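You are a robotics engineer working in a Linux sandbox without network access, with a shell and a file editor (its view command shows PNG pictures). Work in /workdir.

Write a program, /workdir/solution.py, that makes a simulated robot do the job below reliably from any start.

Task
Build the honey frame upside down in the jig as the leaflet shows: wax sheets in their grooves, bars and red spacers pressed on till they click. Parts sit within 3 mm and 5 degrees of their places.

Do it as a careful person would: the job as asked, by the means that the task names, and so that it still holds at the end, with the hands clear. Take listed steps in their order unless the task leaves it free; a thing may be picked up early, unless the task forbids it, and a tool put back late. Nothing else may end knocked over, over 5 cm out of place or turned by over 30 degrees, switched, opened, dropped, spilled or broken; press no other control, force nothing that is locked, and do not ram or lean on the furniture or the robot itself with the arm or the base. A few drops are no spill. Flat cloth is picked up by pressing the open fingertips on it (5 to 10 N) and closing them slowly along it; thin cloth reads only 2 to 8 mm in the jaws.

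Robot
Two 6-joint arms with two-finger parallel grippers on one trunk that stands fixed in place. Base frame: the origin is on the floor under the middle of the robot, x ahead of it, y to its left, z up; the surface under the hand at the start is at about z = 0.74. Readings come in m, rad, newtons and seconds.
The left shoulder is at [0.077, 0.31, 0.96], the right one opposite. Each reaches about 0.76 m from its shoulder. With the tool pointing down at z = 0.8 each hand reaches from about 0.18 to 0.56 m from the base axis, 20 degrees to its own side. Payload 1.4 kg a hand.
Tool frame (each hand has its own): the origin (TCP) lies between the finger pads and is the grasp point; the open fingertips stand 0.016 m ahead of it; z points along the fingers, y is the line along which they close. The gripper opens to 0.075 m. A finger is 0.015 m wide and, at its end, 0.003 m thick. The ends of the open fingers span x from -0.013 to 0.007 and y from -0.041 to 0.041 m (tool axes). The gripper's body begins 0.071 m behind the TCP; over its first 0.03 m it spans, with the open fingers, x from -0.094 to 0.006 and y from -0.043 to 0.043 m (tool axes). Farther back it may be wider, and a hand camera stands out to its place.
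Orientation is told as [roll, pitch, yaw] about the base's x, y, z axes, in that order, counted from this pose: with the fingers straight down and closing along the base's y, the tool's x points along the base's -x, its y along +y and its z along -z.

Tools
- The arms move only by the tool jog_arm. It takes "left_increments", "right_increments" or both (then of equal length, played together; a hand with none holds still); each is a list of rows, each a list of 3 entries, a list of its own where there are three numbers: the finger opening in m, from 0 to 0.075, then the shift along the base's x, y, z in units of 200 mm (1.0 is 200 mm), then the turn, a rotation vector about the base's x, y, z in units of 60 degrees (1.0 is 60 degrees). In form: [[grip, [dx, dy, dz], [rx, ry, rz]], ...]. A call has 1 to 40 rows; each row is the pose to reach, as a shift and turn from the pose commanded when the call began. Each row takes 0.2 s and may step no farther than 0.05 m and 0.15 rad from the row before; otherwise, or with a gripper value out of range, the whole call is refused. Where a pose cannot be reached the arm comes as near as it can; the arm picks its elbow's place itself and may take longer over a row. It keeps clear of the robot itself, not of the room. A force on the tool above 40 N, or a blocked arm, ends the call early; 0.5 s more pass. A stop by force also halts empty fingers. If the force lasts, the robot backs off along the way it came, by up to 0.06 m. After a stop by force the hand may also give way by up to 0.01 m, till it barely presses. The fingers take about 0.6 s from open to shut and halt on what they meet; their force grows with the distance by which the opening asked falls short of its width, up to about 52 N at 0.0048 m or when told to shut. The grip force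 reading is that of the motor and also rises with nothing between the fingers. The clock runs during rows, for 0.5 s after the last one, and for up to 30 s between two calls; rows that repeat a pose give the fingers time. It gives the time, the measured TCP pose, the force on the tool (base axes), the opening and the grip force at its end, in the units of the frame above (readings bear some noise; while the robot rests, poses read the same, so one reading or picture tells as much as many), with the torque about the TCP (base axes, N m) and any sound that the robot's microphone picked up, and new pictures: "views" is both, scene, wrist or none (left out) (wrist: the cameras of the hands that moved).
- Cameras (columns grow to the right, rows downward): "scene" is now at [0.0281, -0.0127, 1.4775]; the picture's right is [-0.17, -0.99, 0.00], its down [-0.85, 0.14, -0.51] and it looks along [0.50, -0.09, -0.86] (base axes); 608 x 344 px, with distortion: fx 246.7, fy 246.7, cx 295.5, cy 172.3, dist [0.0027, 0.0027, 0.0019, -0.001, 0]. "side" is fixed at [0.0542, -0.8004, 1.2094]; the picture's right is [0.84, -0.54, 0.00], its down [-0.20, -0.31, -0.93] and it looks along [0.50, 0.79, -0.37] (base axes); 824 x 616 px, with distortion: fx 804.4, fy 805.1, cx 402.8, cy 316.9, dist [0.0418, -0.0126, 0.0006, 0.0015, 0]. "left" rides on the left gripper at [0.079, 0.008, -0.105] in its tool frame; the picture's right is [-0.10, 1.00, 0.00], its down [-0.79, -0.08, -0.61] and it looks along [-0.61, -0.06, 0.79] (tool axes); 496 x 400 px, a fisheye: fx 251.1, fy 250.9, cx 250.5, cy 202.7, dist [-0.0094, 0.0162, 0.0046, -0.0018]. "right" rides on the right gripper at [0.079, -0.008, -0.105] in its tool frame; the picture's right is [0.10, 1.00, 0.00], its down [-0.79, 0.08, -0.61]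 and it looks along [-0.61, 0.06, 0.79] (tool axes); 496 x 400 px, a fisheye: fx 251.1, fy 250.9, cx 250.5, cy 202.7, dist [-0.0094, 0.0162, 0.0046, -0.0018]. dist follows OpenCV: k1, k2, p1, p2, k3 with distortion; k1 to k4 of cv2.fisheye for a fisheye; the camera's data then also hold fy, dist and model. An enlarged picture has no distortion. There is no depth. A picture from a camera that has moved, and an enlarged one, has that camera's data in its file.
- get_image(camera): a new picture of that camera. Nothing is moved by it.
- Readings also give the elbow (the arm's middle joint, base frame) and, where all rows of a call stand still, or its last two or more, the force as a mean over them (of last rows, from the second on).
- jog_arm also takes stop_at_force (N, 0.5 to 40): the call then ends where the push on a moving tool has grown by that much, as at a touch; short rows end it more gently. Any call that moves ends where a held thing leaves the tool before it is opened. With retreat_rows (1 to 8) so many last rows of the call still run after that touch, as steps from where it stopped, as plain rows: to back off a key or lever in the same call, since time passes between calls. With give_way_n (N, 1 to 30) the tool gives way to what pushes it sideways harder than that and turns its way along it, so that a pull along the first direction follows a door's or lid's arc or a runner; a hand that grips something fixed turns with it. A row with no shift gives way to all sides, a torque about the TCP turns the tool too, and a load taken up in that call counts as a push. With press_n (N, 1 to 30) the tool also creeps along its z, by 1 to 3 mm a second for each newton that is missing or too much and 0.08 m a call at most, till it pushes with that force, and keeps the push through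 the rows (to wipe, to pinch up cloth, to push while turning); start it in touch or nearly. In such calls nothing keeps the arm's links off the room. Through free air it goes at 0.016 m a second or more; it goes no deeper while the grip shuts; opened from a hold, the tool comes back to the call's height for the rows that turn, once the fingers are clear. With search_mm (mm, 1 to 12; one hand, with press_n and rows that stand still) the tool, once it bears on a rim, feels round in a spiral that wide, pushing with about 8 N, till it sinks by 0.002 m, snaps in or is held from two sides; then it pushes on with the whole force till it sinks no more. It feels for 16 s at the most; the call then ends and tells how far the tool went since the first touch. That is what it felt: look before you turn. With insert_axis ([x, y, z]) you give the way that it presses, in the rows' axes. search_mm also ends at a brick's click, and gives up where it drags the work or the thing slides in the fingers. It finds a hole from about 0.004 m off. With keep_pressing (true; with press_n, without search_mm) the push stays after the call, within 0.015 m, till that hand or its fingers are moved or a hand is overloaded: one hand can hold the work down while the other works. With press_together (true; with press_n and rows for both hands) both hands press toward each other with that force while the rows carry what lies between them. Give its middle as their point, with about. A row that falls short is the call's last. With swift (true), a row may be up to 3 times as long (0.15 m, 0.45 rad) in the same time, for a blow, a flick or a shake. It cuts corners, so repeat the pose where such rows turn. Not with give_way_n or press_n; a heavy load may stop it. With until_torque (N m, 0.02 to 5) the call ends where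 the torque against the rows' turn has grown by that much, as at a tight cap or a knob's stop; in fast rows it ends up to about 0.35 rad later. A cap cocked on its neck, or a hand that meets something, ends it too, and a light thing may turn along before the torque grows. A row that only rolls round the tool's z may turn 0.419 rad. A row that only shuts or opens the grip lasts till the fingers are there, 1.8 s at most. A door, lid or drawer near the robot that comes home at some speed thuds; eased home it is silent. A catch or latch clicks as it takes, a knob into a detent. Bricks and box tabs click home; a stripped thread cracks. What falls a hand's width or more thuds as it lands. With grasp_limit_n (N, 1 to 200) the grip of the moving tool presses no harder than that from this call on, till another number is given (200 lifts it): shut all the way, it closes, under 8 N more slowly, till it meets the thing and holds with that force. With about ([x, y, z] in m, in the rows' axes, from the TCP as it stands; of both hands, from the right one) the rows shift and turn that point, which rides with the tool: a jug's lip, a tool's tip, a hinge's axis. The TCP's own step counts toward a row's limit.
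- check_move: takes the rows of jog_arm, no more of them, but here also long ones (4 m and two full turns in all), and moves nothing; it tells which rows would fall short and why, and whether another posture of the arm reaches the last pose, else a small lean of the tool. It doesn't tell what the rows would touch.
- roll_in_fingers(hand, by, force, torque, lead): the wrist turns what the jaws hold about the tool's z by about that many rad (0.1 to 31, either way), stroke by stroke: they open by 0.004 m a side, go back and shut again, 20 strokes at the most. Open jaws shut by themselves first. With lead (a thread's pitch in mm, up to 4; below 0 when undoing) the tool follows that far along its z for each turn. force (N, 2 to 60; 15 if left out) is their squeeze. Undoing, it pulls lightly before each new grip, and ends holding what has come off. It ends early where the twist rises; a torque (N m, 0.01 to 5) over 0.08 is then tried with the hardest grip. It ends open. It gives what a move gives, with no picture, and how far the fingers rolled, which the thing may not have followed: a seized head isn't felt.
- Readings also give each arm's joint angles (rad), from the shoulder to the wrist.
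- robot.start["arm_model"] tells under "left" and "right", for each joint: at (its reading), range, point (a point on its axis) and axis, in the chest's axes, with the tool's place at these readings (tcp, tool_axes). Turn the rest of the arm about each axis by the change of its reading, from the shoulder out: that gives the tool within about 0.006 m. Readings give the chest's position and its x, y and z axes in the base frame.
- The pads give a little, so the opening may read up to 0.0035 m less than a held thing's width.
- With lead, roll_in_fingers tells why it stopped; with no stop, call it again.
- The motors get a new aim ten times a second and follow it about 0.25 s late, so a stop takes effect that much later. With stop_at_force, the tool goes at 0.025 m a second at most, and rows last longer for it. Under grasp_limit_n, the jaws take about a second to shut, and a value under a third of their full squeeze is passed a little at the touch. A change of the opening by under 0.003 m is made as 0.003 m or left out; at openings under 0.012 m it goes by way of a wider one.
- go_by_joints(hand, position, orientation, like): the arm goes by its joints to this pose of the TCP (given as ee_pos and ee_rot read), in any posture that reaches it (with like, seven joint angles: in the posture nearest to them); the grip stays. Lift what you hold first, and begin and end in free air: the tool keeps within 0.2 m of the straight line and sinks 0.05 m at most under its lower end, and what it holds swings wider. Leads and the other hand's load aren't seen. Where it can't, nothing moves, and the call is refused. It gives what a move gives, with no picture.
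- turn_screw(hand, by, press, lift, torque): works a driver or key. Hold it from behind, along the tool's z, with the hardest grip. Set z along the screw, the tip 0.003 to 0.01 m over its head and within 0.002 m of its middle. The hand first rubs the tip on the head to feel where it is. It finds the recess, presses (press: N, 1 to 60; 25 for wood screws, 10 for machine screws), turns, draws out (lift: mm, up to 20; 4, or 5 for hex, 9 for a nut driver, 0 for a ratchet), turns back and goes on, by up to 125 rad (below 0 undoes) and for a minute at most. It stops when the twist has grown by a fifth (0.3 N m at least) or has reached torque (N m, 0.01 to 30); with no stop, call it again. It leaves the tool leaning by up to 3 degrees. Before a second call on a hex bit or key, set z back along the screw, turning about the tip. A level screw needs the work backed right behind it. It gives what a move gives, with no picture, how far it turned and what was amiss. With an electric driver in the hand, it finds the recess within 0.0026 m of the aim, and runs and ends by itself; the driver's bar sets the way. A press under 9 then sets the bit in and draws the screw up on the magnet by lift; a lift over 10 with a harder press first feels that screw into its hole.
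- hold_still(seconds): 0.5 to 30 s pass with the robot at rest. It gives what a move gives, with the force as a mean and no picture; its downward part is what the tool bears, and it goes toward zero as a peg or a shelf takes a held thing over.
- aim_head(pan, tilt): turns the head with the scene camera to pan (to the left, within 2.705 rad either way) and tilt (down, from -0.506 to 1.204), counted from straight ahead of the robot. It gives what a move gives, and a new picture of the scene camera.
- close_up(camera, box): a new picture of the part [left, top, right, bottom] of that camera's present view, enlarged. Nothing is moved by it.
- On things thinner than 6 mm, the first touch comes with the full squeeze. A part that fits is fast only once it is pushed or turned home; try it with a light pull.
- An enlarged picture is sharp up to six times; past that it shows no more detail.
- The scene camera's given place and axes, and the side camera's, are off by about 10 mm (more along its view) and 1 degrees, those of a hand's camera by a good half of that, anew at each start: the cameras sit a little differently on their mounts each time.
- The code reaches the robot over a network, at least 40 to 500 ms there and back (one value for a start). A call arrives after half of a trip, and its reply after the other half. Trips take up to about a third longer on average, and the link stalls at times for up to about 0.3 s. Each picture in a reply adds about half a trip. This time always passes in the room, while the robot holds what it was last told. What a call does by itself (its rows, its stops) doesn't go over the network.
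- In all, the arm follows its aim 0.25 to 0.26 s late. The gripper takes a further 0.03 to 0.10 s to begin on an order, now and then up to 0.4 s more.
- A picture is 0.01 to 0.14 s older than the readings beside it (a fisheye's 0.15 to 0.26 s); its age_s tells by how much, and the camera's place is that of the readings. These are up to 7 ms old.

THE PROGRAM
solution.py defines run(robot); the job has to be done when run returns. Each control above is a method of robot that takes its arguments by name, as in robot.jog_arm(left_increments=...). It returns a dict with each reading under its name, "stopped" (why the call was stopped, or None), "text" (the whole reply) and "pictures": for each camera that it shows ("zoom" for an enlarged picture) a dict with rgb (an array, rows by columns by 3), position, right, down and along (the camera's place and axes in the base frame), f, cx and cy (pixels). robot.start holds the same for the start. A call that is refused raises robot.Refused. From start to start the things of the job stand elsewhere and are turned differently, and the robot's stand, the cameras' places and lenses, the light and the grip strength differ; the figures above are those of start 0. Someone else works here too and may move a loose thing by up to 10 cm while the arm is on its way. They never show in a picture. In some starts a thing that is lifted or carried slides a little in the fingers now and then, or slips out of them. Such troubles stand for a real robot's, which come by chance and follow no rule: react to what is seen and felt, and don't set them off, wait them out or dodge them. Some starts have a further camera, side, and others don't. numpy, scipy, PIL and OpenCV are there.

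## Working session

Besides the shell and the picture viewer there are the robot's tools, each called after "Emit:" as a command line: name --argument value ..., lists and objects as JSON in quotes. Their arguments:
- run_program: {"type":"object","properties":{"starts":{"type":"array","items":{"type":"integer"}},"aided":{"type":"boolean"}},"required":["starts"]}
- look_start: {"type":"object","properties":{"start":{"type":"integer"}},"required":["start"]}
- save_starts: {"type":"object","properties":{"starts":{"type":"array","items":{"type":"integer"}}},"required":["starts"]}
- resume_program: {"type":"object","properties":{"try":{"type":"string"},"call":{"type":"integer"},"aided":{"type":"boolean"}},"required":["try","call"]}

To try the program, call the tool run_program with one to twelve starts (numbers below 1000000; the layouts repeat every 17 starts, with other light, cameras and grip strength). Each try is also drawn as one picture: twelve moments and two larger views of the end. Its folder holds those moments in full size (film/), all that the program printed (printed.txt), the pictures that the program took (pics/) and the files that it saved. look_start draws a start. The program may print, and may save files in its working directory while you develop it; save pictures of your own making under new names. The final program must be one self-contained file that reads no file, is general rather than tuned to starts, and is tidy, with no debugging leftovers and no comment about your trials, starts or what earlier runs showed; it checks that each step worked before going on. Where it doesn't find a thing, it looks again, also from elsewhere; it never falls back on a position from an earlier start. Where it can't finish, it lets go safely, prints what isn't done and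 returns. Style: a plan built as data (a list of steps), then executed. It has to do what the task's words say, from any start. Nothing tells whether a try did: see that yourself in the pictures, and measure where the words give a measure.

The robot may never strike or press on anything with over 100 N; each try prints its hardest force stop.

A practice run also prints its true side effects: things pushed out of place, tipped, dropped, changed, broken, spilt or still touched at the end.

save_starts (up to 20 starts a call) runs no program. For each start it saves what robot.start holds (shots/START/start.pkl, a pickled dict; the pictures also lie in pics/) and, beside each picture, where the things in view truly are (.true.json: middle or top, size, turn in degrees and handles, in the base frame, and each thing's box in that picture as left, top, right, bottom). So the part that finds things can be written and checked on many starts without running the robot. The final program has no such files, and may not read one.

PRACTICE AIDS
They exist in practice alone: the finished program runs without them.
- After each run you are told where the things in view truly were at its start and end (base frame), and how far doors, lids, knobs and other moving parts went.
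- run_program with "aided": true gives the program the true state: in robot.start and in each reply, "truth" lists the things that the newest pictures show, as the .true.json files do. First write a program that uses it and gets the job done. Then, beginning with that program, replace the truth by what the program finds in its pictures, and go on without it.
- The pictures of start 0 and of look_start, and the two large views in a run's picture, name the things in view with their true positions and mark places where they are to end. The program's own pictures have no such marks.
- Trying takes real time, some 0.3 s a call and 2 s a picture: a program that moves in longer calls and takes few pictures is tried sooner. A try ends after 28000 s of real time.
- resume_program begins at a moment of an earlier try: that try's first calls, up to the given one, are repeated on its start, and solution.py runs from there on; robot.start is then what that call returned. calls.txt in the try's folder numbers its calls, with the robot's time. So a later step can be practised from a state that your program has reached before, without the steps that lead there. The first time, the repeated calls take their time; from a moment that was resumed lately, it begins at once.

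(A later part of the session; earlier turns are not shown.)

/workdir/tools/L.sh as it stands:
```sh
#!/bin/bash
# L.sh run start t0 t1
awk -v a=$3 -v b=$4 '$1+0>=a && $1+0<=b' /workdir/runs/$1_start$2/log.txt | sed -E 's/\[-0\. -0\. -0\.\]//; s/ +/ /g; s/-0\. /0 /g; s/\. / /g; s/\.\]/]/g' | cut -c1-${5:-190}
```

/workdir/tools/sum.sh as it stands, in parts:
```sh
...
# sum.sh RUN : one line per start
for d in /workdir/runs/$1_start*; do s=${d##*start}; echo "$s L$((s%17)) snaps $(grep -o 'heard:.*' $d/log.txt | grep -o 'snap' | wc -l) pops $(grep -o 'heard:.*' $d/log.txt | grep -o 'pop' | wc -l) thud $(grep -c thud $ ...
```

```bash
cd /workdir; cat src/b_shapes.py; cat dev/hooks.py
```

```text
# ---------------------------------------------------------------- shapes (mm)

# How a level face of each material looks beside the table: brightness, red over green, green over blue (see tint).
LOOKS = {"table": (0, 0, 0), "jig": (0.19, 0.82, 0.09), "wood": (0.66, 0.37, -0.15), "rack": (0.2, 0.55, -0.03),
         "wax": (0.6, 0.59, 0.39), "red": (0.1, 1.5, -0.15), "finger": (-0.25, 0.33, -0.2),
         "unknown": (np.nan,) * 3, "mask": (np.nan,) * 3}
BOTH = (-1, 1)


class Piece:
    """A convex solid."""

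    def __init__(self, points, material, edges=None):
        self.points, self.material = np.array(points, float) * MM, material
        self.middle = self.points.mean(0)
        self.radius = np.linalg.norm(self.points - self.middle, axis=1).max()
        hull = ConvexHull(self.points)
        self.planes = hull.equations[np.unique(hull.equations.round(6) + 0.0, axis=0, return_index=True)[1]]
        self.edges = edges or sorted({tuple(sorted(np.delete(hull.simplices[i], k)))
                                      for (i, k), j in np.ndenumerate(hull.neighbors)
                                      if hull.equations[i, :3] @ hull.equations[j, :3] < 0.98})


class Body:
    """Pieces that move as one."""

    def __init__(self, name, pieces, T=None, compact=True):
        self.name, self.pieces = name, pieces
        self.T = np.eye(4) if T is None else T
        self.ends = np.array([p.points[list(e)] for p in pieces for e in p.edges])
        corners = np.vstack([p.points for p in pieces])
        self.bounds = corners.min(0), corners.max(0)
        self.boxes = [self.bounds] if compact else [(p.points.min(0), p.points.max(0)) for p in pieces]


def box(xs, ys, zs, material):
    return Piece(list(itertools.product(xs, ys, zs)), material)


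def along_y(profile, ys, material):
    return Piece([(x, y, z) for x, z in profile for y in ys], material)


def along_x(profile, xs, material):
    return Piece([(x, y, z) for y, z in profile for x in xs], material)


def drum(axis, radius, *ends):
    """The solid about discs that stand square to an axis (0 to 2), which hides what is behind it."""
    angles = (np.arange(8) + 0.5) * np.pi / 4
    ring = np.insert(np.c_[np.cos(angles), np.sin(angles)], axis, 0, axis=1) * radius * 1.05
    return Piece(np.vstack([ring + end for end in ends]), "mask")


def finger(side):
    """One finger in the tool's frame with the jaws shut."""
    sections = [[(front, side * inner, z), (back, side * inner, z), (front, side * outer, z), (back, side * outer, z)]
                for z, back, front, inner, outer in FINGER_SECTIONS]
    lengthwise, tip = [(0, 4), (1, 5), (2, 6), (3, 7)], [(0, 1), (0, 2), (1, 3), (2, 3)]
    return [Piece(a + b, "finger", lengthwise + tip * (a is sections[0])) for a, b in zip(sections, sections[1:])]


FINGER_SECTIONS = np.array([(16, -4.1, 7, 0, 2.8), (0, -18.5, 7, 0.1, 5.6), (-11, -28.9, 7, 0.9, 7.6),
                            (-47, -62, 7, 3.2, 22.9), (-62, -80, 7, 4, 25)])
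FINGERS = {side: finger(side) for side in BOTH}
PALM = [box((-91, 0), (-52, 52), (-91, -60), "mask"), drum(2, 32, (-44, 0, -88), (-44, 0, -198)),
        box((-92, -70), (-17, 17), (-116, -88), "mask"), drum(0, 9, (-14, 0, -127), (80, 0, -124)),
        drum(1, 19, (86, -20, -123), (86, 20, -123))]
SHADE = np.array([(-95, -45, -100), (15, 45, -20)]) * MM    # colours cannot be foreseen so deep in the hand
LINKS = [[drum(2, 40, (0, 0, -40), (0, 0, 250))],
         [drum(1, 36, *[(x, y, z) for x, z in ((0, 0), (35, 62)) for y in (-47, 47)]),
          drum(0, 33, (60, 0, 60), (240, 0, 60)), drum(1, 33, (245, -36, 60), (245, 36, 60))],
         [drum(0, 31, (42, 0, 0), (102, 0, 0), (42, 0, 18), (102, 0, 18)), box((-25, 45), (-33, 33), (30, 60), "mask")]]

BENCH = ([box((-32, 32), (-232, 232), (0, 20), "jig")]
         + [along_y([(s * 11.4, 20), (s * 26.1, 20), (s * 26.1, 29.4), (s * 14.5, 29.4), (s * 11.4, 25)],
                    (t * 70, t * 120), "jig") for s in BOTH for t in BOTH]
         + [along_x([(t * 216.5, 20), (t * 232, 20), (t * 232, 29.4), (t * 219.6, 29.4), (t * 216.5, 25)],
                    (-22, 22), "jig") for t in BOTH]
         + [box((50, 100), (265, 405), (0, 29.8), "rack"), box((-30, 60), (-445, -265), (0, 28), "rack")]
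         + [box((124, 156), (t * 90.5, t * 110), (0, 10), "rack") for t in BOTH]
         + [box((148, 156), (-90.5, 90.5), (0, 4), "rack")])
TOP_BAR = ([box((-6.2, 6.2), (-178.6, 178.6), (0, 12), "wood")]
           + [box((-11, 11), (t * 178.6, t * 216), (0, 9.9), "wood") for t in BOTH]
           + [along_y([(s * 1.7, 0), (s * 11, 0), (s * 11, 16), (s * 3.3, 16), (s * 1.7, 13.8)],
                      (t * 4.8, t * 168.9), "wood") for s in BOTH for t in BOTH])
SIDE_BAR = ([box((-1.7, 1.7), (-1.5, 1.5), (12, 130), "wood")]
            + [along_y([(s * 8, 0), (s * 11, 0), (s * 11, 140), (s * 7, 140), (s * 5.1, 137.3), (s * 6.4, 3)],
                       (-4.5, 4.5), "wood") for s in BOTH]
            + [along_y([(s * 1.7, 12), (s * 8, 12), (s * 8, 130), (s * 5.1, 130), (s * 1.7, 122)],
                       (-4.5, 4.5), "wood") for s in BOTH])
SHEET = [along_x([(s * y, z) for s in BOTH for y, z in ((82.5, 0), (84.5, 2), (84.5, 114), (82.5, 116))],
                 (-1.1, 1.1), "wax")]
BOTTOM_BAR = [box((-4.85, 4.85), (-178, 178), (0, 9.8), "wood")]
SPACER = ([box((-18.5, 18.5), (-10, 10), (10, 14.8), "red")]
          + [along_y([(s * 13, 0), (s * 18.5, 0), (s * 18.5, 10), (s * 11.3, 10), (s * 11.3, 2.7)], (-10, 10), "red")
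             for s in BOTH])


def place(x, y, z):
    return pose(vec(x, y, z) * MM)


@dataclass(eq=False)
class Kind:
    """What parts of one kind have in common. Lengths are in mm, in the part's own frame."""
    name: str
    pieces: list
    holds: list                    # where the pads may lie, the axis along which they close, and the width there
    entry: float                   # how far above its seat it begins to go in
    play: float                    # how well it has to be lined up for that
    newtons: float = 0             # the push that it takes to click home
    presses: tuple = ()            # where it is held to push it home
    pokes: tuple = ()              # where the shut fingertips may push it home
    lying: tuple = ((0, 0, 0),)    # the turns about x, y and z (degrees) in which it may lie, the usual one first

    def attitudes(self):
        return Rotation.from_euler("xyz", self.lying, degrees=True).as_matrix()


def both_ways(*values):
    return [sign * value for value in values for sign in BOTH]


TOP = Kind(
    "top bar", TOP_BAR, entry=10, play=1.8,
    holds=[((0, y, 8), axis, width) for y in both_ways(25, 40, 50, 140, 150) for axis, width in ((X, 22), (Z, 16))],
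    lying=[(0, roll, 0) for roll in (0, 90, 180, 270)])
SIDE = Kind(
    "side bar", SIDE_BAR, entry=16, play=1.2, newtons=18, presses=[(0, 0, 0)],
    holds=[((0, 0, z), axis, width) for z in (60, 80, 100, 115, 126) for axis, width in ((X, 22), (Y, 9))],
    lying=[(90, roll, yaw) for roll in (0, 90) for yaw in (0, 180)])
WAX = Kind(
    "wax sheet", SHEET, entry=128, play=1.8,
    holds=[((0, y, z), X, 2.2) for y in range(-60, 61, 15) for z in (88, 100)],
    lying=[(0, 90, 0), (0, 270, 0)])
BOTTOM = Kind(
    "bottom bar", BOTTOM_BAR, entry=10, play=1.3, newtons=23, presses=[(0, y, 0) for y in (0, -173, 173)],
    holds=[((0, y, z), X, 9.7) for y in both_ways(20, 40, 60, 85, 110, 135, 154) for z in (4, 7.5)])
RED = Kind(
    "spacer", SPACER, entry=10, play=1.2, newtons=22, presses=[(0, 0, 10)], pokes=[(0, 0, 14.8)],
    holds=[((0, 0, 9), X, 37), ((0, 0, 12.5), X, 37), ((0, 0, 9), Y, 20), ((0, 0, 12.4), Z, 4.8)],
    lying=[(tip, 0, yaw) for tip in (0, 90, 180, 270) for yaw in (0, 60, 120)]
    + [(0, 90, yaw) for yaw in range(0, 360, 60)])
TWINS = [np.eye(4), pose(R=turn(Z * np.pi))]    # every part looks the same after half a turn


class Part(Body):
    def __init__(self, kind, T):
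        super().__init__(kind.name, kind.pieces, T)
        self.kind = kind
        self.centre, self.size = sum(self.bounds) / 2, self.bounds[1] - self.bounds[0]
        self.radius = np.linalg.norm(self.size) / 2
        self.lost = self.seated = False
        self.snapped = self.fast = False    # whether it has clicked, and whether it stayed home when the push was over
        self.source = None    # where it was last taken up
        self.tried = []       # each arm that has gone for it, with the tool's pose
        self.mirages = []     # poses in which it seemed to lie but was not found from near by
        low, high = self.bounds
        self.long = high[1] > 0.15
        self.spots = self.centre + np.outer((-1, 1, 0) if self.long else (0,), Y) * (high[1] - 0.03)
        steps = [np.linspace(a, b, int((b - a) / 0.012) + 2) for a, b in zip(low, high)]
        self.rim = np.array([p for k in range(3) for p in itertools.product(
            *[steps[i] if i == k else (low[i], high[i]) for i in range(3)])])
        self.feet = np.array(list(itertools.product((low[0], high[0]), (low[1], high[1]), (low[2],))))

    def loose(self, mm):
        """The doubt about its pose where it lies flat or stands in its rack, give or take some mm."""
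        if self.kind is RED:
            return doubt((mm, mm, 0), (0, 0, min(3 * mm, 20)))
        along = self.T[:2, np.argmax(self.size * (np.abs(self.T[2, :3]) < 0.7))]
        heading = pose(R=turn(Z * np.arctan2(-along[0], along[1])))
        if self.kind is BOTTOM:
            return turned(heading, doubt((mm, 2 * mm, 3), (1, 0.5, 0.3 * mm)))
        return turned(heading, doubt((mm, 2 * mm, 0.3), (0.1, 0.3, min(0.06 * mm / self.radius, mm))))

    def balls(self, T):
        return np.c_[apply(T, self.rim), np.zeros(len(self.rim))]

    def middle(self):
        return apply(self.T, self.centre)

    def height(self):
        """How far its lowest point is above the table."""
        return apply(self.T, self.rim)[:, 2].min() - TABLE_Z

    def level(self):
        return np.abs(self.T[2, :3]).max() > np.cos(3 * DEG)

    def lies_loose(self):
        """Whether it lies about, so that a touch may flick it away."""
        return not self.seated and self.middle()[2] < TABLE_Z + 0.03

    def tumbled(self):
        return self.T[2, 2] < 0.7

    def nearest_twin(self, T):
        """Of the poses that look like T, the one turned most like the part is now."""
        return max((T @ twin for twin in TWINS), key=lambda U: np.trace(U[:3, :3].T @ self.T[:3, :3]))

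    def off(self, T):
        """How far its middle is from where it would be at pose T, and by what angle it is turned from there."""
        T = self.nearest_twin(T)
        return np.linalg.norm(self.middle() - apply(T, self.centre)), np.linalg.norm(gap(self.T, T)[3:])

    def near(self, T, mm):
        distance, angle = self.off(T)
        return distance < mm * MM and angle < (2 + 0.7 * mm) * DEG

    def leans_in(self, T):
        """Whether it is a side bar that stands askew with its foot in the notch at pose T."""
        return self.kind is SIDE and np.linalg.norm((self.T - T)[:3, 3]) < 8 * MM and 2 < self.off(T)[1] / DEG < 25


RACKED = ([(SIDE, place(75, y, 6)) for y in (285, 335, 385)] + [(WAX, place(x, -355, 6)) for x in (-15, 45)])
# development-only instrumentation, exec'd after lib.py inside a try
import os,builtins,traceback
LOG=open('log.txt','w',buffering=1); COUNT=[0]; CLOCK=[0]; LAST=[None]; TRUTH=[None]; SAVE=[True]; GROUPS=[[]]
def note(*a): builtins.print(f'{CLOCK[0]:6.1f}',*a,file=LOG)
CELL_=[None]
def print(*a):
    if a[0]=='setback:' and CELL_[0].bench: pickle.dump(dump(CELL_[0]),open(f'setback{CLOCK[0]:.0f}.pkl','wb'))
    note('PRINT',*a)
    if a[0]!='done:': builtins.print(f'{CLOCK[0]:.0f}',*[str(x)[:110] for x in a])
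SC=np.array([1e3]*3+[180/np.pi]*3)
def A(v,p=1): return np.array2string(np.asarray(v),precision=p,suppress_small=True,max_line_width=200).replace('  ',' ').replace('  ',' ').replace('[ ','[')
def snap(groups,views=None):
    views=views or list(dict.fromkeys(g.view for g in groups))
    if views:
        COUNT[0]+=1; ims=[draw(v,groups,1,1.15) for v in views]
        W=np.zeros((max(i.shape[0] for i in ims),sum(i.shape[1] for i in ims),3),np.uint8); x=0
        for i in ims: W[:i.shape[0],x:x+i.shape[1]]=i; x+=i.shape[1]
        cv2.imwrite(f'v{COUNT[0]:03d}.jpg',W[...,::-1],[1,85])
    return f'v{COUNT[0]:03d}'
def wrap(cls,name,after=None,before=None):
    glob_=isinstance(cls,dict); f=cls[name] if glob_ else getattr(cls,name)
    def g(*a,**k):
        b=before(*a,**k) if before else None
        r=f(*a,**k)
        if after: after(r,b,*a,**k)
        return r
    if glob_: cls[name]=g
    else: setattr(cls,name,g)
def inb(cell,T): return A(gap(np.eye(4),inverse(cell.bench.T)@T)*SC)
def share(groups):
    n=sum(g.matches(1.2).max(1).sum() for g in groups); w=sum(g.worth.sum() for g in groups); return f'{n/max(w,1):.2f}/{w:.0f}'
RATED=[]
def fit_a(g,b,views,targets,*a,**k):
    FITS[0]+=1; LASTFIT[0]=(g,views,targets); c=CELL_[0]; t=targets[0]
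    if len(targets)==1 and isinstance(t,Part) and t not in c.parts and agreement(g,t)>0.3: RATED.append(f"{agreement(g,t):.2f}/{evidence(g):.0f}@{(apply(inverse(c.bench.T),t.middle())*1e3).round().astype(int).tolist()}u{t.T[2,2]:.0f}".replace(' ',''))
LASTFIT=[None]; GUESSES=[]
FITS=[0]; wrap(globals(),'fit',fit_a)
def guess_a(r,b,c,*a):
    g,views,targets=LASTFIT[0]
    GUESSES.append((r.odds,g,{t:agreement(g,t) for t in targets if isinstance(t,Part)},{v:share([x for x in g if x.view is v and not (isinstance(x.body,Part) and not x.body.seated)]) for v in views},{t:share([x for x in g if x.body is t]) for t in targets},r.strays))
wrap(Cell,'guess',guess_a)
def vdump(v): return {k_:(cv2.imencode('.png',v_)[1] if k_=='rgb' else v_) for k_,v_ in v.__dict__.items() if k_!='smooth'}
def dump(c):
    cams={}
    for cam in [c.head]+c.arms:
        d={k:v for k,v in cam.__dict__.items() if k not in('robot','reply','whole','fingers','palm','links','held')}
        d['whole']={k:v for k,v in cam.whole.__dict__.items() if k not in('smooth','rgb')}; h=getattr(cam,'held',None); d['held']=c.parts.index(h) if h in c.parts else None; cams[cam.name]=d
    return dict(cams=cams,parts=[(p.kind.name,p.T,p.seated) for p in c.parts],lost=[p.lost for p in c.parts],bench=c.bench.T,backdrop=[b.T for b in c.backdrop if b.name=='backdrop'],truth=TRUTH[0],clock=CLOCK[0])
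def look_b(c,shots,doubts,**k):
    FITS[0]=0; GUESSES.clear()
    return ([cam.eye() for cam,v in shots],{p:p.T.copy() for p in doubts},time.process_time(),SAVE[0] and pickle.dumps(dict(dump(c),shots=[(cam.name,vdump(v)) for cam,v in shots if v],doubts=[(c.parts.index(p),b) for p,b in doubts.items() if p in c.parts])))
def look_a(found,b,c,shots,doubts,**k):
    t=time.process_time()-b[2]
    if not GUESSES: return
    GROUPS[:]=max(GUESSES,key=lambda g:g[0])[1:]; groups=GROUPS[0]
    n=snap(groups,[v for cam,v in shots if v])
    s=' '.join(f"{cam.name[0]}:{GROUPS[2].get(v)} d{np.linalg.norm(gap(e,cam.eye())[:3])*1e3:.1f}" for (cam,v),e in zip(shots,b[0]) if v)
    note(n,s,*[f"| {p.name} {'' if p in found else 'NOT '}{GROUPS[1].get(p,0):.2f} {GROUPS[3].get(p)} {inb(c,p.T)} mv{np.linalg.norm(gap(T,p.T)[:3])*1e3:.1f}" for p,T in b[1].items()],f'f{FITS[0]} t{t:.1f}',*[f'stray {k.name} {v}' for k,v in GROUPS[4].items()])
    if SAVE[0]: open(f'{n}.pkl','wb').write(b[3])
wrap(Cell,'look',look_a,look_b)
wrap(Cell,'find_lens',lambda g,b,c,arm: note('lens',arm.name,A(gap(b,arm.lens)*SC)),lambda c,arm:arm.lens.copy())
wrap(Cell,'find_bench',lambda ok,b,c,v: note(snap(LASTFIT[0][0]),'bench',ok and f'{agreement(LASTFIT[0][0],c.bench):.2f}',ok and A(gap(np.eye(4),c.bench.T)*SC)))
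wrap(Cell,'find',lambda ok,b,c,p,cam,view,*a,**k: note('find',p.name,cam.name,snap([],[view]) if b[2] else '',ok and inb(c,p.T),ok and truth(c,p),'|',*RATED,f't{time.process_time()-b[1]:.0f}'),lambda c,*a:(RATED.clear(),time.process_time(),c.table is not None))
def route_a(w,b,c,arm,goal,*a,**k):
    t=time.process_time()-b
    if w is None or t>2.5: note('route',arm.name,None if w is None else len(w),*a,f't{t:.1f}')
wrap(Cell,'stand_off',lambda s,b,c,arm,T: s.any() and note('  off',arm.name[0],'start' if T is arm.T else 'goal',A(s*1e3,0),*[f'{arm.clearance(c.room(arm),arm.joints(U),laden=True)*1e3:.0f}' for U in (T,shifted(T,s))]))
wrap(Arm,'aim_here',lambda r,b,a: note('aim_here',a.name[0],A((a.q-a.aim)*1e3,0)))
wrap(Cell,'route',route_a,lambda *a,**k:time.process_time())
def read_a(r,b,arm,reply):
    CLOCK[0]=reply['clock']; LAST[0]=reply
    for line in reply['text'].split('\n'):
        if not line.startswith(('left_','right_','clock','chest','head pan','left joints','right joints','truth','picture','stops so far')) and line.strip(): note('   >>',line[:260])
wrap(Arm,'read',read_a)
def g6(a,b): return A(gap(a,b)*SC)
def st(arm): return f"w{arm.width*1e3:.1f} F{A(arm.reply.get(arm.name+'_mean force',arm.reply[arm.name+'_wrist_force']))}"
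wrap(Arm,'steady',lambda r,b,a,T,*k,**kw: note('  steady',a.name[0],g6(T,a.T),f'miss{a.miss(T)*1e3:.1f}',st(a),'sag',A(a.sag*1e3,0),f'{CLOCK[0]-b:.0f}s'),lambda *a,**k:CLOCK[0])
wrap(Arm,'slide',lambda r,b,a,T,*k,**kw: (a.held and 'point' in kw) or note('  slide',a.name[0],g6(T,a.T),f'miss{a.miss(T)*1e3:.1f}',st(a),*([f'push {-k[2][2]:.0f}'] if len(k)>2 else [])))
wrap(Arm,'travel',lambda r,b,a,qs,*k,**kw: note('  travel',a.name[0],len(qs),A(qs[-1],2),A((a.q-qs[-1])*1e3,0),st(a)))
wrap(Arm,'set_opening',lambda r,b,a,o,**kw: note('  jaws',a.name[0],f'{o*1e3:.0f}',st(a),LAST[0][a.name+'_grip_force']))
KINDS={'frame spacer':RED,'grooved top bar':TOP,'side bar':SIDE,'thin bottom bar':BOTTOM,'wax foundation sheet':WAX}
def truth(cell,part):
    """true pose of the thing nearest to part, in the bench frame (aided runs)"""
    th=[t for t in (TRUTH[0] or []) if KINDS.get(t['name']) is part.kind]
    if not th: return ''
    y0=round((cell.bench.T[1,3]+0.03)/0.05)*0.05-0.03; c=apply(inverse(cell.bench.T),part.middle())
    t=min(th,key=lambda t:np.linalg.norm(np.array(t['centre'])-(0.465,y0,.74)-c))
    return f"TRUE {A((np.array(t['centre'])-(0.465,y0,.74))*1e3)} yaw {t['yaw']} tilt {t['tilt']} est {A(c*1e3)}"
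class Tap:
    def __init__(s,r): s._r=r; s.start=r.start; s.Refused=r.Refused; s.n=0
    def __getattr__(s,n):
        f=getattr(s._r,n)
        def g(**k):
            r=f(**k); s.n+=1
            if r.get('truth'): TRUTH[0]=r['truth']['things'] if isinstance(r['truth'],dict) else r['truth']
            return r
        return g
def desc(h,p):
    if not h: return 'NONE'
    T=p.T@h.tool; return f"{h.arm.name[0]}{h.cost:.2f}@{(apply(h.tool,Z*.01)*1e3).round().astype(int).tolist()} w{h.width*1e3:.0f} t{np.degrees(np.arccos(-T[2,2])):.0f} k{np.degrees(np.arcsin(abs(T[2,1]))):.0f}".replace(', ',',')
def lag(a):
    g=gap(chain(a.side,a.q)[0],chain(a.side,a.aim)[0]); return f'{np.linalg.norm(g[:3]):.3f} {np.linalg.norm(g[3:]):.2f}'
wrap(Hands,'bring',lambda r,b,c,arm,T,*a,**k: note('    part',inb(c,arm.held.T),A(k['force']) if 'force' in k else '',st(arm),*(['lag',lag(arm)] if np.linalg.norm(k.get('force',0))>5 else [])))
wrap(globals(),'hold_to_drag',lambda r,b,c,p: note('### drag',p.name,desc(r[0],p),A(r[1]*1e3),truth(c,p)))
for _n in ('grasp','lift','put','press','let_go','hand_over','drag'):
    wrap(Hands,_n,(lambda n:lambda r,b,c,*a,**k: note('==',n,'done',f'clicks {c.clicks()}' if n=='press' else f'purchase {a[0].purchase()*1e3:.1f}' if n in('lift','put') else '',truth(c,b) if b else ''))(_n),lambda c,x,*a,**k: x if isinstance(x,Part) else x.held)
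wrap(globals(),'next_leg',lambda r,b,c,p,src,seat: note('#####',p.name,'SEAT' if r[0] is seat else 'via',r[0] and inb(c,r[0].T),desc(r[1],p),f't{time.process_time()-b:.1f}'),lambda *a:time.process_time())
wrap(globals(),'hold_to_press',lambda h,b,c,p,pt,poke: note('### press',p.name,A(pt*1e3),'poke'*poke,desc(h,p)))
wrap(Cell,'__init__',lambda r,b,c,robot: CELL_.__setitem__(0,c))
_run=run
LAYOUT=[None]; SETUP=[lambda s:None]
def run(robot):
    tr=robot.start.get('truth'); tr=tr['things'] if isinstance(tr,dict) else tr
    for k in range(17 if tr else 0):
        a,b=([t['centre'] for t in th if t['name']=='grooved top bar'][0] for th in (tr,true_things(k)))
        if np.allclose(a,b,atol=0.0025): LAYOUT[0]=k
    note('layout',LAYOUT[0]); SETUP[0](LAYOUT[0])
    try: _run(Tap(robot))
    except BaseException: note(traceback.format_exc()); raise
    finally: note('END cpu',round(time.process_time()))
```

```bash
cd /workdir; tools/L.sh 059 236 495 640 200
```

```text
 500.9 travel r 2 [0.44 0.42 -0.06 -0.34 0.12 -1.34] [-2 3 0 0 -1 -1] w1.1 F[4.5 1.6 0.2]
 502.3 slide r [-0.3 -0.4 -1.5 -0.1 0.2 -0.3] miss1.2 w1.1 F[1.3 0.1 -0.5]
 502.3 v028 r:0.76/206 d2.2 s:0.87/213 d0.5 | wax sheet 0.83 0.87/90 [-108.3 -157.6 79.8 -29.1 -11.9 44.3] mv3.0 f4 t0.4
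 502.3 off l goal [0 9 3] 21 25
 502.3 route left None 0.035 t3.6
 502.3 route left None 0.025 t1.5
 502.3 route left None 0.025 t1.6
 518.6 travel l 2 [-0.97 0 1.1 -2.46 0.16 0.02] [0 7 -3 12 1 -3] w24.3 F[0.9 0.5 2.3]
 518.6 v029 l:0.84/96 d1.6 s:0.91/193 d0.4 | wax sheet 0.84 0.89/59 [-107.9 -157.3 79.9 -29.1 -12.1 44.4] mv0.5 f4 t0.4
 523.0 steady l [-0.4 1.5 -2.1 0.2 0.1 0.1] miss1.6 w24.3 F[-0.8 1.4 1.7] sag [0 -1 -3 1 -1 0] 4s
 523.0 v030 l:0.85/104 d0.6 s:0.88/200 d0.1 | wax sheet 0.84 0.91/51 [-107.8 -157.2 80 -29 -12 44.4] mv0.1 f4 t0.4
 527.0 slide l [-2 0.1 -4.9 0.7 0.8 0 ] miss2.5 w24.3 F[-2.3 2.4 2.1]
 530.7 steady l [-0.4 -0.7 -1.2 0.1 0.1 -0.4] miss0.9 w24.3 F[0.3 1.1 -0.1] sag [-1 -3 -3 2 4 1] 4s
 533.0 jaws l 0 w1.1 F[0.1 0.1 -0.1] 33.9
 533.0 == grasp done 
 534.3 jaws r 15 w15.2 F[0 -0.1 -0.9] 0.1
 538.2 slide r [0.9 0 -2.7 -0.2 0.2 -0.1] miss1.2 w15.2 F[-5.1 -1.3 -3.2]
 538.2 == let_go done 
 538.2 v031 l:0.85/140 d0.1 r:0.76/229 d1.9 s:0.88/229 d0.1 | wax sheet 0.73 0.79/53 [-108.3 -157.8 80.5 -29.1 -12.1 44.2] mv1.0 f5 t0.6
 538.2 == hand_over done 
 538.2 off r start [-28 0 9] 14 32
 542.1 slide r [-0.2 -0.4 1.6 0.1 -0.1 0 ] miss0.6 w15.2 F[-1 -1.7 -1 ]
 548.5 travel r 2 [-0.32 -0.25 0.34 -0.34 0 0 ] [2 -7 -3 3 -1 2] w15.2 F[0.2 1.2 0.4]
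 549.4 aim_here r [2 0 0 0 -1 -2]
 549.4 off l goal [0 0 20] 17 37
 549.4 off l start [0 0 10] 18 27
 551.3 >> stopped in row 7 (left hand): the held thing left the tool; the commanded pose is now the measured one
 552.2 aim_here l [-1 -1 -1 2 1 -0]
 552.2 PRINT setback: the left arm was stopped: stopped in row 7 (left hand): the held thing left the tool; the commanded pose is now the measured one
 553.4 jaws l 0 w0.0 F[0 0.1 0 ] 42.5
 554.9 jaws l 14 w14.1 F[0.1 0 -0.2] 0.1
 557.5 slide l [0.1 0 1.5 -0.2 0 0.1] miss0.5 w14.1 F[1.1 -1.4 0.6]
 557.5 == let_go done 
 558.8 jaws r 15 w15.2 F[0 -0.1 0.1] 0.0
 567.4 travel l 2 [0.32 -0.25 0.34 -0.34 0 0 ] [-3 -6 4 -3 1 3] w14.1 F[-0.4 -0.4 -1.9]
 568.2 aim_here l [-1 0 0 0 0 -1]
 568.2 v032 s:0.80/328 d0.3 | side bar 0.50 0.66/70 [0.3 -173.6 20.1 0 -0.1 0.1] mv0.3 f9 t0.5
 568.2 ##### wax sheet via [-108.8 -43.6 139.8 12 -28.4 44.9] r0.16@[0,-60,88] w2 t25 k0 t5.4
 568.2 off r goal [0 0 10] 18 27
 581.1 travel r 1 [-0.36 0.96 -0.69 -0.12 0.44 -1.3 ] [1 0 2 2 -4 3] w24.3 F[-9.2 4.7 -0.9]
 581.1 v033 r:0.88/83 d1.5 s:0.82/184 d0.4 | wax sheet 0.60 0.75/86 [44.1 -355.5 6.2 0 0.8 0.1] mv1.1 f4 t0.3
 585.5 steady r [-0.8 0.5 -0.9 0.2 0.4 -0.2] miss1.0 w24.3 F[-0.5 0.3 -0.8] sag [0 -1 -1 -2 0 2] 4s
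 588.5 slide r [0.2 -0.4 1.3 0 -0.1 0.1] miss0.6 w24.3 F[0.1 -0.4 1.7]
 595.8 steady r [-0.3 0.1 -1.1 0 -0.1 -0.1] miss0.5 w24.3 F[1.5 -0.9 -0.4] sag [-1 0 -12 8 -1 4] 7s
 598.1 jaws r 0 w1.1 F[-0.4 0 -0.1] 34.1
 598.1 == grasp done 
 601.4 slide r [1.4 -1.2 0.4 -0.6 -0.4 0 ] miss3.1 w1.1 F[7.5 -3.1 -0.8]
 601.4 v034 r:0.92/62 d0.6 s:0.84/171 d0.1 | wax sheet 0.76 0.84/96 [44.8 -357.6 45.8 -0.5 0.4 0.2] mv1.1 f4 t0.3
 601.4 == lift done purchase 31.7 
 601.4 off r start [0 0 10] 17 27
 604.2 slide r [1 -1.3 0 -0.4 -0.2 0.1] miss2.4 w1.1 F[4.1 -1.7 -0.1]
 612.8 travel r 2 [0.32 0.28 0.22 -0.78 0.66 -1.19] [-4 3 -7 4 -3 3] w1.1 F[2.9 -0.5 0.5]
 614.3 slide r [1.4 -0.5 -0.4 -0.2 0 -0.2] miss2.1 w1.1 F[4.4 -0.1 0.2]
 614.3 v035 r:0.77/242 d0.9 s:0.85/365 d0.5 | wax sheet 0.75 0.80/83 [-96.2 -52.1 131.3 4.4 -30.9 42.5] mv15.5 f4 t0.6
 614.3 off l goal [0 0 20] 11 31
 623.0 travel l 2 [-1.2 -0.37 0.85 -1.5 0.58 -0.26] [1 -11 -4 5 1 -1] w23.9 F[0.6 -1.3 1.8]
 623.0 v036 l:0.86/115 d0.8 s:0.87/354 d0.3 | wax sheet 0.59 0.71/72 [-96.2 -52.3 130.7 3.5 -31.2 42.4] mv0.7 f4 t0.5
 626.2 slide l [0.5 -0.4 -1.8 0.5 0.3 -0.1] miss0.8 w23.9 F[-0.8 -0.1 1.7]
 626.2 v037 l:0.86/151 d1.4 s:0.86/361 d0.2 | wax sheet 0.62 0.69/67 [-96.5 -52 130.7 3.6 -31.2 42.4] mv0.4 f4 t0.5
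 631.3 slide l [-1.5 2.2 -6.7 0.9 0.5 0.1] miss3.3 w23.9 F[-2.8 2.8 0.2]
 638.6 steady l [-1 -1 0 0 0 -0.2] miss1.4 w23.9 F[0.4 0 0.2] sag [0 0 -2 -2 2 2] 7s
```

```bash
cd /workdir; echo "runs with logs:"; ls -d runs/*/ | wc -l; echo; grep -l "" runs/0[3-5]*_start*/log.txt | wc -l; echo "left the tool/fingers:"; grep -H -e "left the tool" -e "has left the fingers" runs/0[2-5]*_start*/log.txt | sed -E 's/ +/ /g; s#runs/##; s#/log.txt##' | cut -c1-110
```

```text
runs with logs:
249

134
left the tool/fingers:
021_start0: 97.4 >> stopped in row 9 (right hand): the held thing left the tool; the commanded pose is now the
021_start0: 97.4 PRINT setback: the right arm was stopped: stopped in row 9 (right hand): the held thing left 
021_start6: 198.9 >> stopped in row 3 (left hand): the held thing left the tool; the commanded pose is now the
021_start6: 198.9 PRINT setback: the left arm was stopped: stopped in row 3 (left hand): the held thing left t
024_start6: 87.4 >> stopped in row 9 (left hand): the held thing left the tool; the commanded pose is now the 
024_start6: 87.4 PRINT setback: the left arm was stopped: stopped in row 9 (left hand): the held thing left th
024_start6: 106.0 PRINT setback: the top bar has left the fingers
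026_start33: 115.5 >> stopped in row 9 (right hand): the held thing left the tool; the commanded pose is now t
026_start33: 115.5 PRINT setback: the right arm was stopped: stopped in row 9 (right hand): the held thing lef
028_start42:1204.7 >> stopped in row 32 (right hand): the held thing left the tool; the commanded pose is now 
028_start42:1204.7 PRINT setback: the right arm was stopped: stopped in row 32 (right hand): the held thing le
032_start35: 101.9 >> stopped in row 6 (right hand): the held thing left the tool; the commanded pose is now t
032_start35: 101.9 PRINT setback: the right arm was stopped: stopped in row 6 (right hand): the held thing lef
033_start47: 118.5 >> stopped in row 11 (right hand): the held thing left the tool; the commanded pose is now 
033_start47: 119.4 PRINT setback: the right arm was stopped: stopped in row 11 (right hand): the held thing le
035_start83: 298.8 >> stopped in row 6 (left hand): the held thing left the tool; the commanded pose is now th
035_start83: 299.8 PRINT setback: the left arm was stopped: stopped in row 6 (left hand): the held thing left 
036_start91: 151.0 >> stopped in row 10 (left hand): the held thing left the tool; the commanded pose is now t
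036_start91: 151.9 PRINT setback: the left arm was stopped: stopped in row 10 (left hand): the held thing left
037_start126: 867.3 >> stopped in row 4 (left hand): the held thing left the tool; the commanded pose is now t
037_start126: 868.1 PRINT setback: the left arm was stopped: stopped in row 4 (left hand): the held thing left
039_start84: 301.3 >> stopped in row 1 (left hand): the held thing left the tool; the commanded pose is now th
039_start84: 302.1 PRINT setback: the right arm was stopped: stopped in row 1 (left hand): the held thing left
040_start147:1058.7 >> stopped in row 7 (right hand): the held thing left the tool; the commanded pose is now 
040_start147:1059.4 PRINT setback: the right arm was stopped: stopped in row 7 (right hand): the held thing le
042_start199: 127.0 >> stopped in row 5 (right hand): the held thing left the tool; the commanded pose is now 
042_start199: 128.1 PRINT setback: the right arm was stopped: stopped in row 5 (right hand): the held thing le
059_start226: 961.2 >> stopped in row 11 (left hand): the held thing left the tool; the commanded pose is now 
059_start236: 551.3 >> stopped in row 7 (left hand): the held thing left the tool; the commanded pose is now t
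059_start236: 552.2 PRINT setback: the left arm was stopped: stopped in row 7 (left hand): the held thing left
059_start273: 959.8 >> stopped in row 5 (right hand): the held thing left the tool; the commanded pose is now 
059_start273: 960.8 PRINT setback: the right arm was stopped: stopped in row 5 (right hand): the held thing le
```

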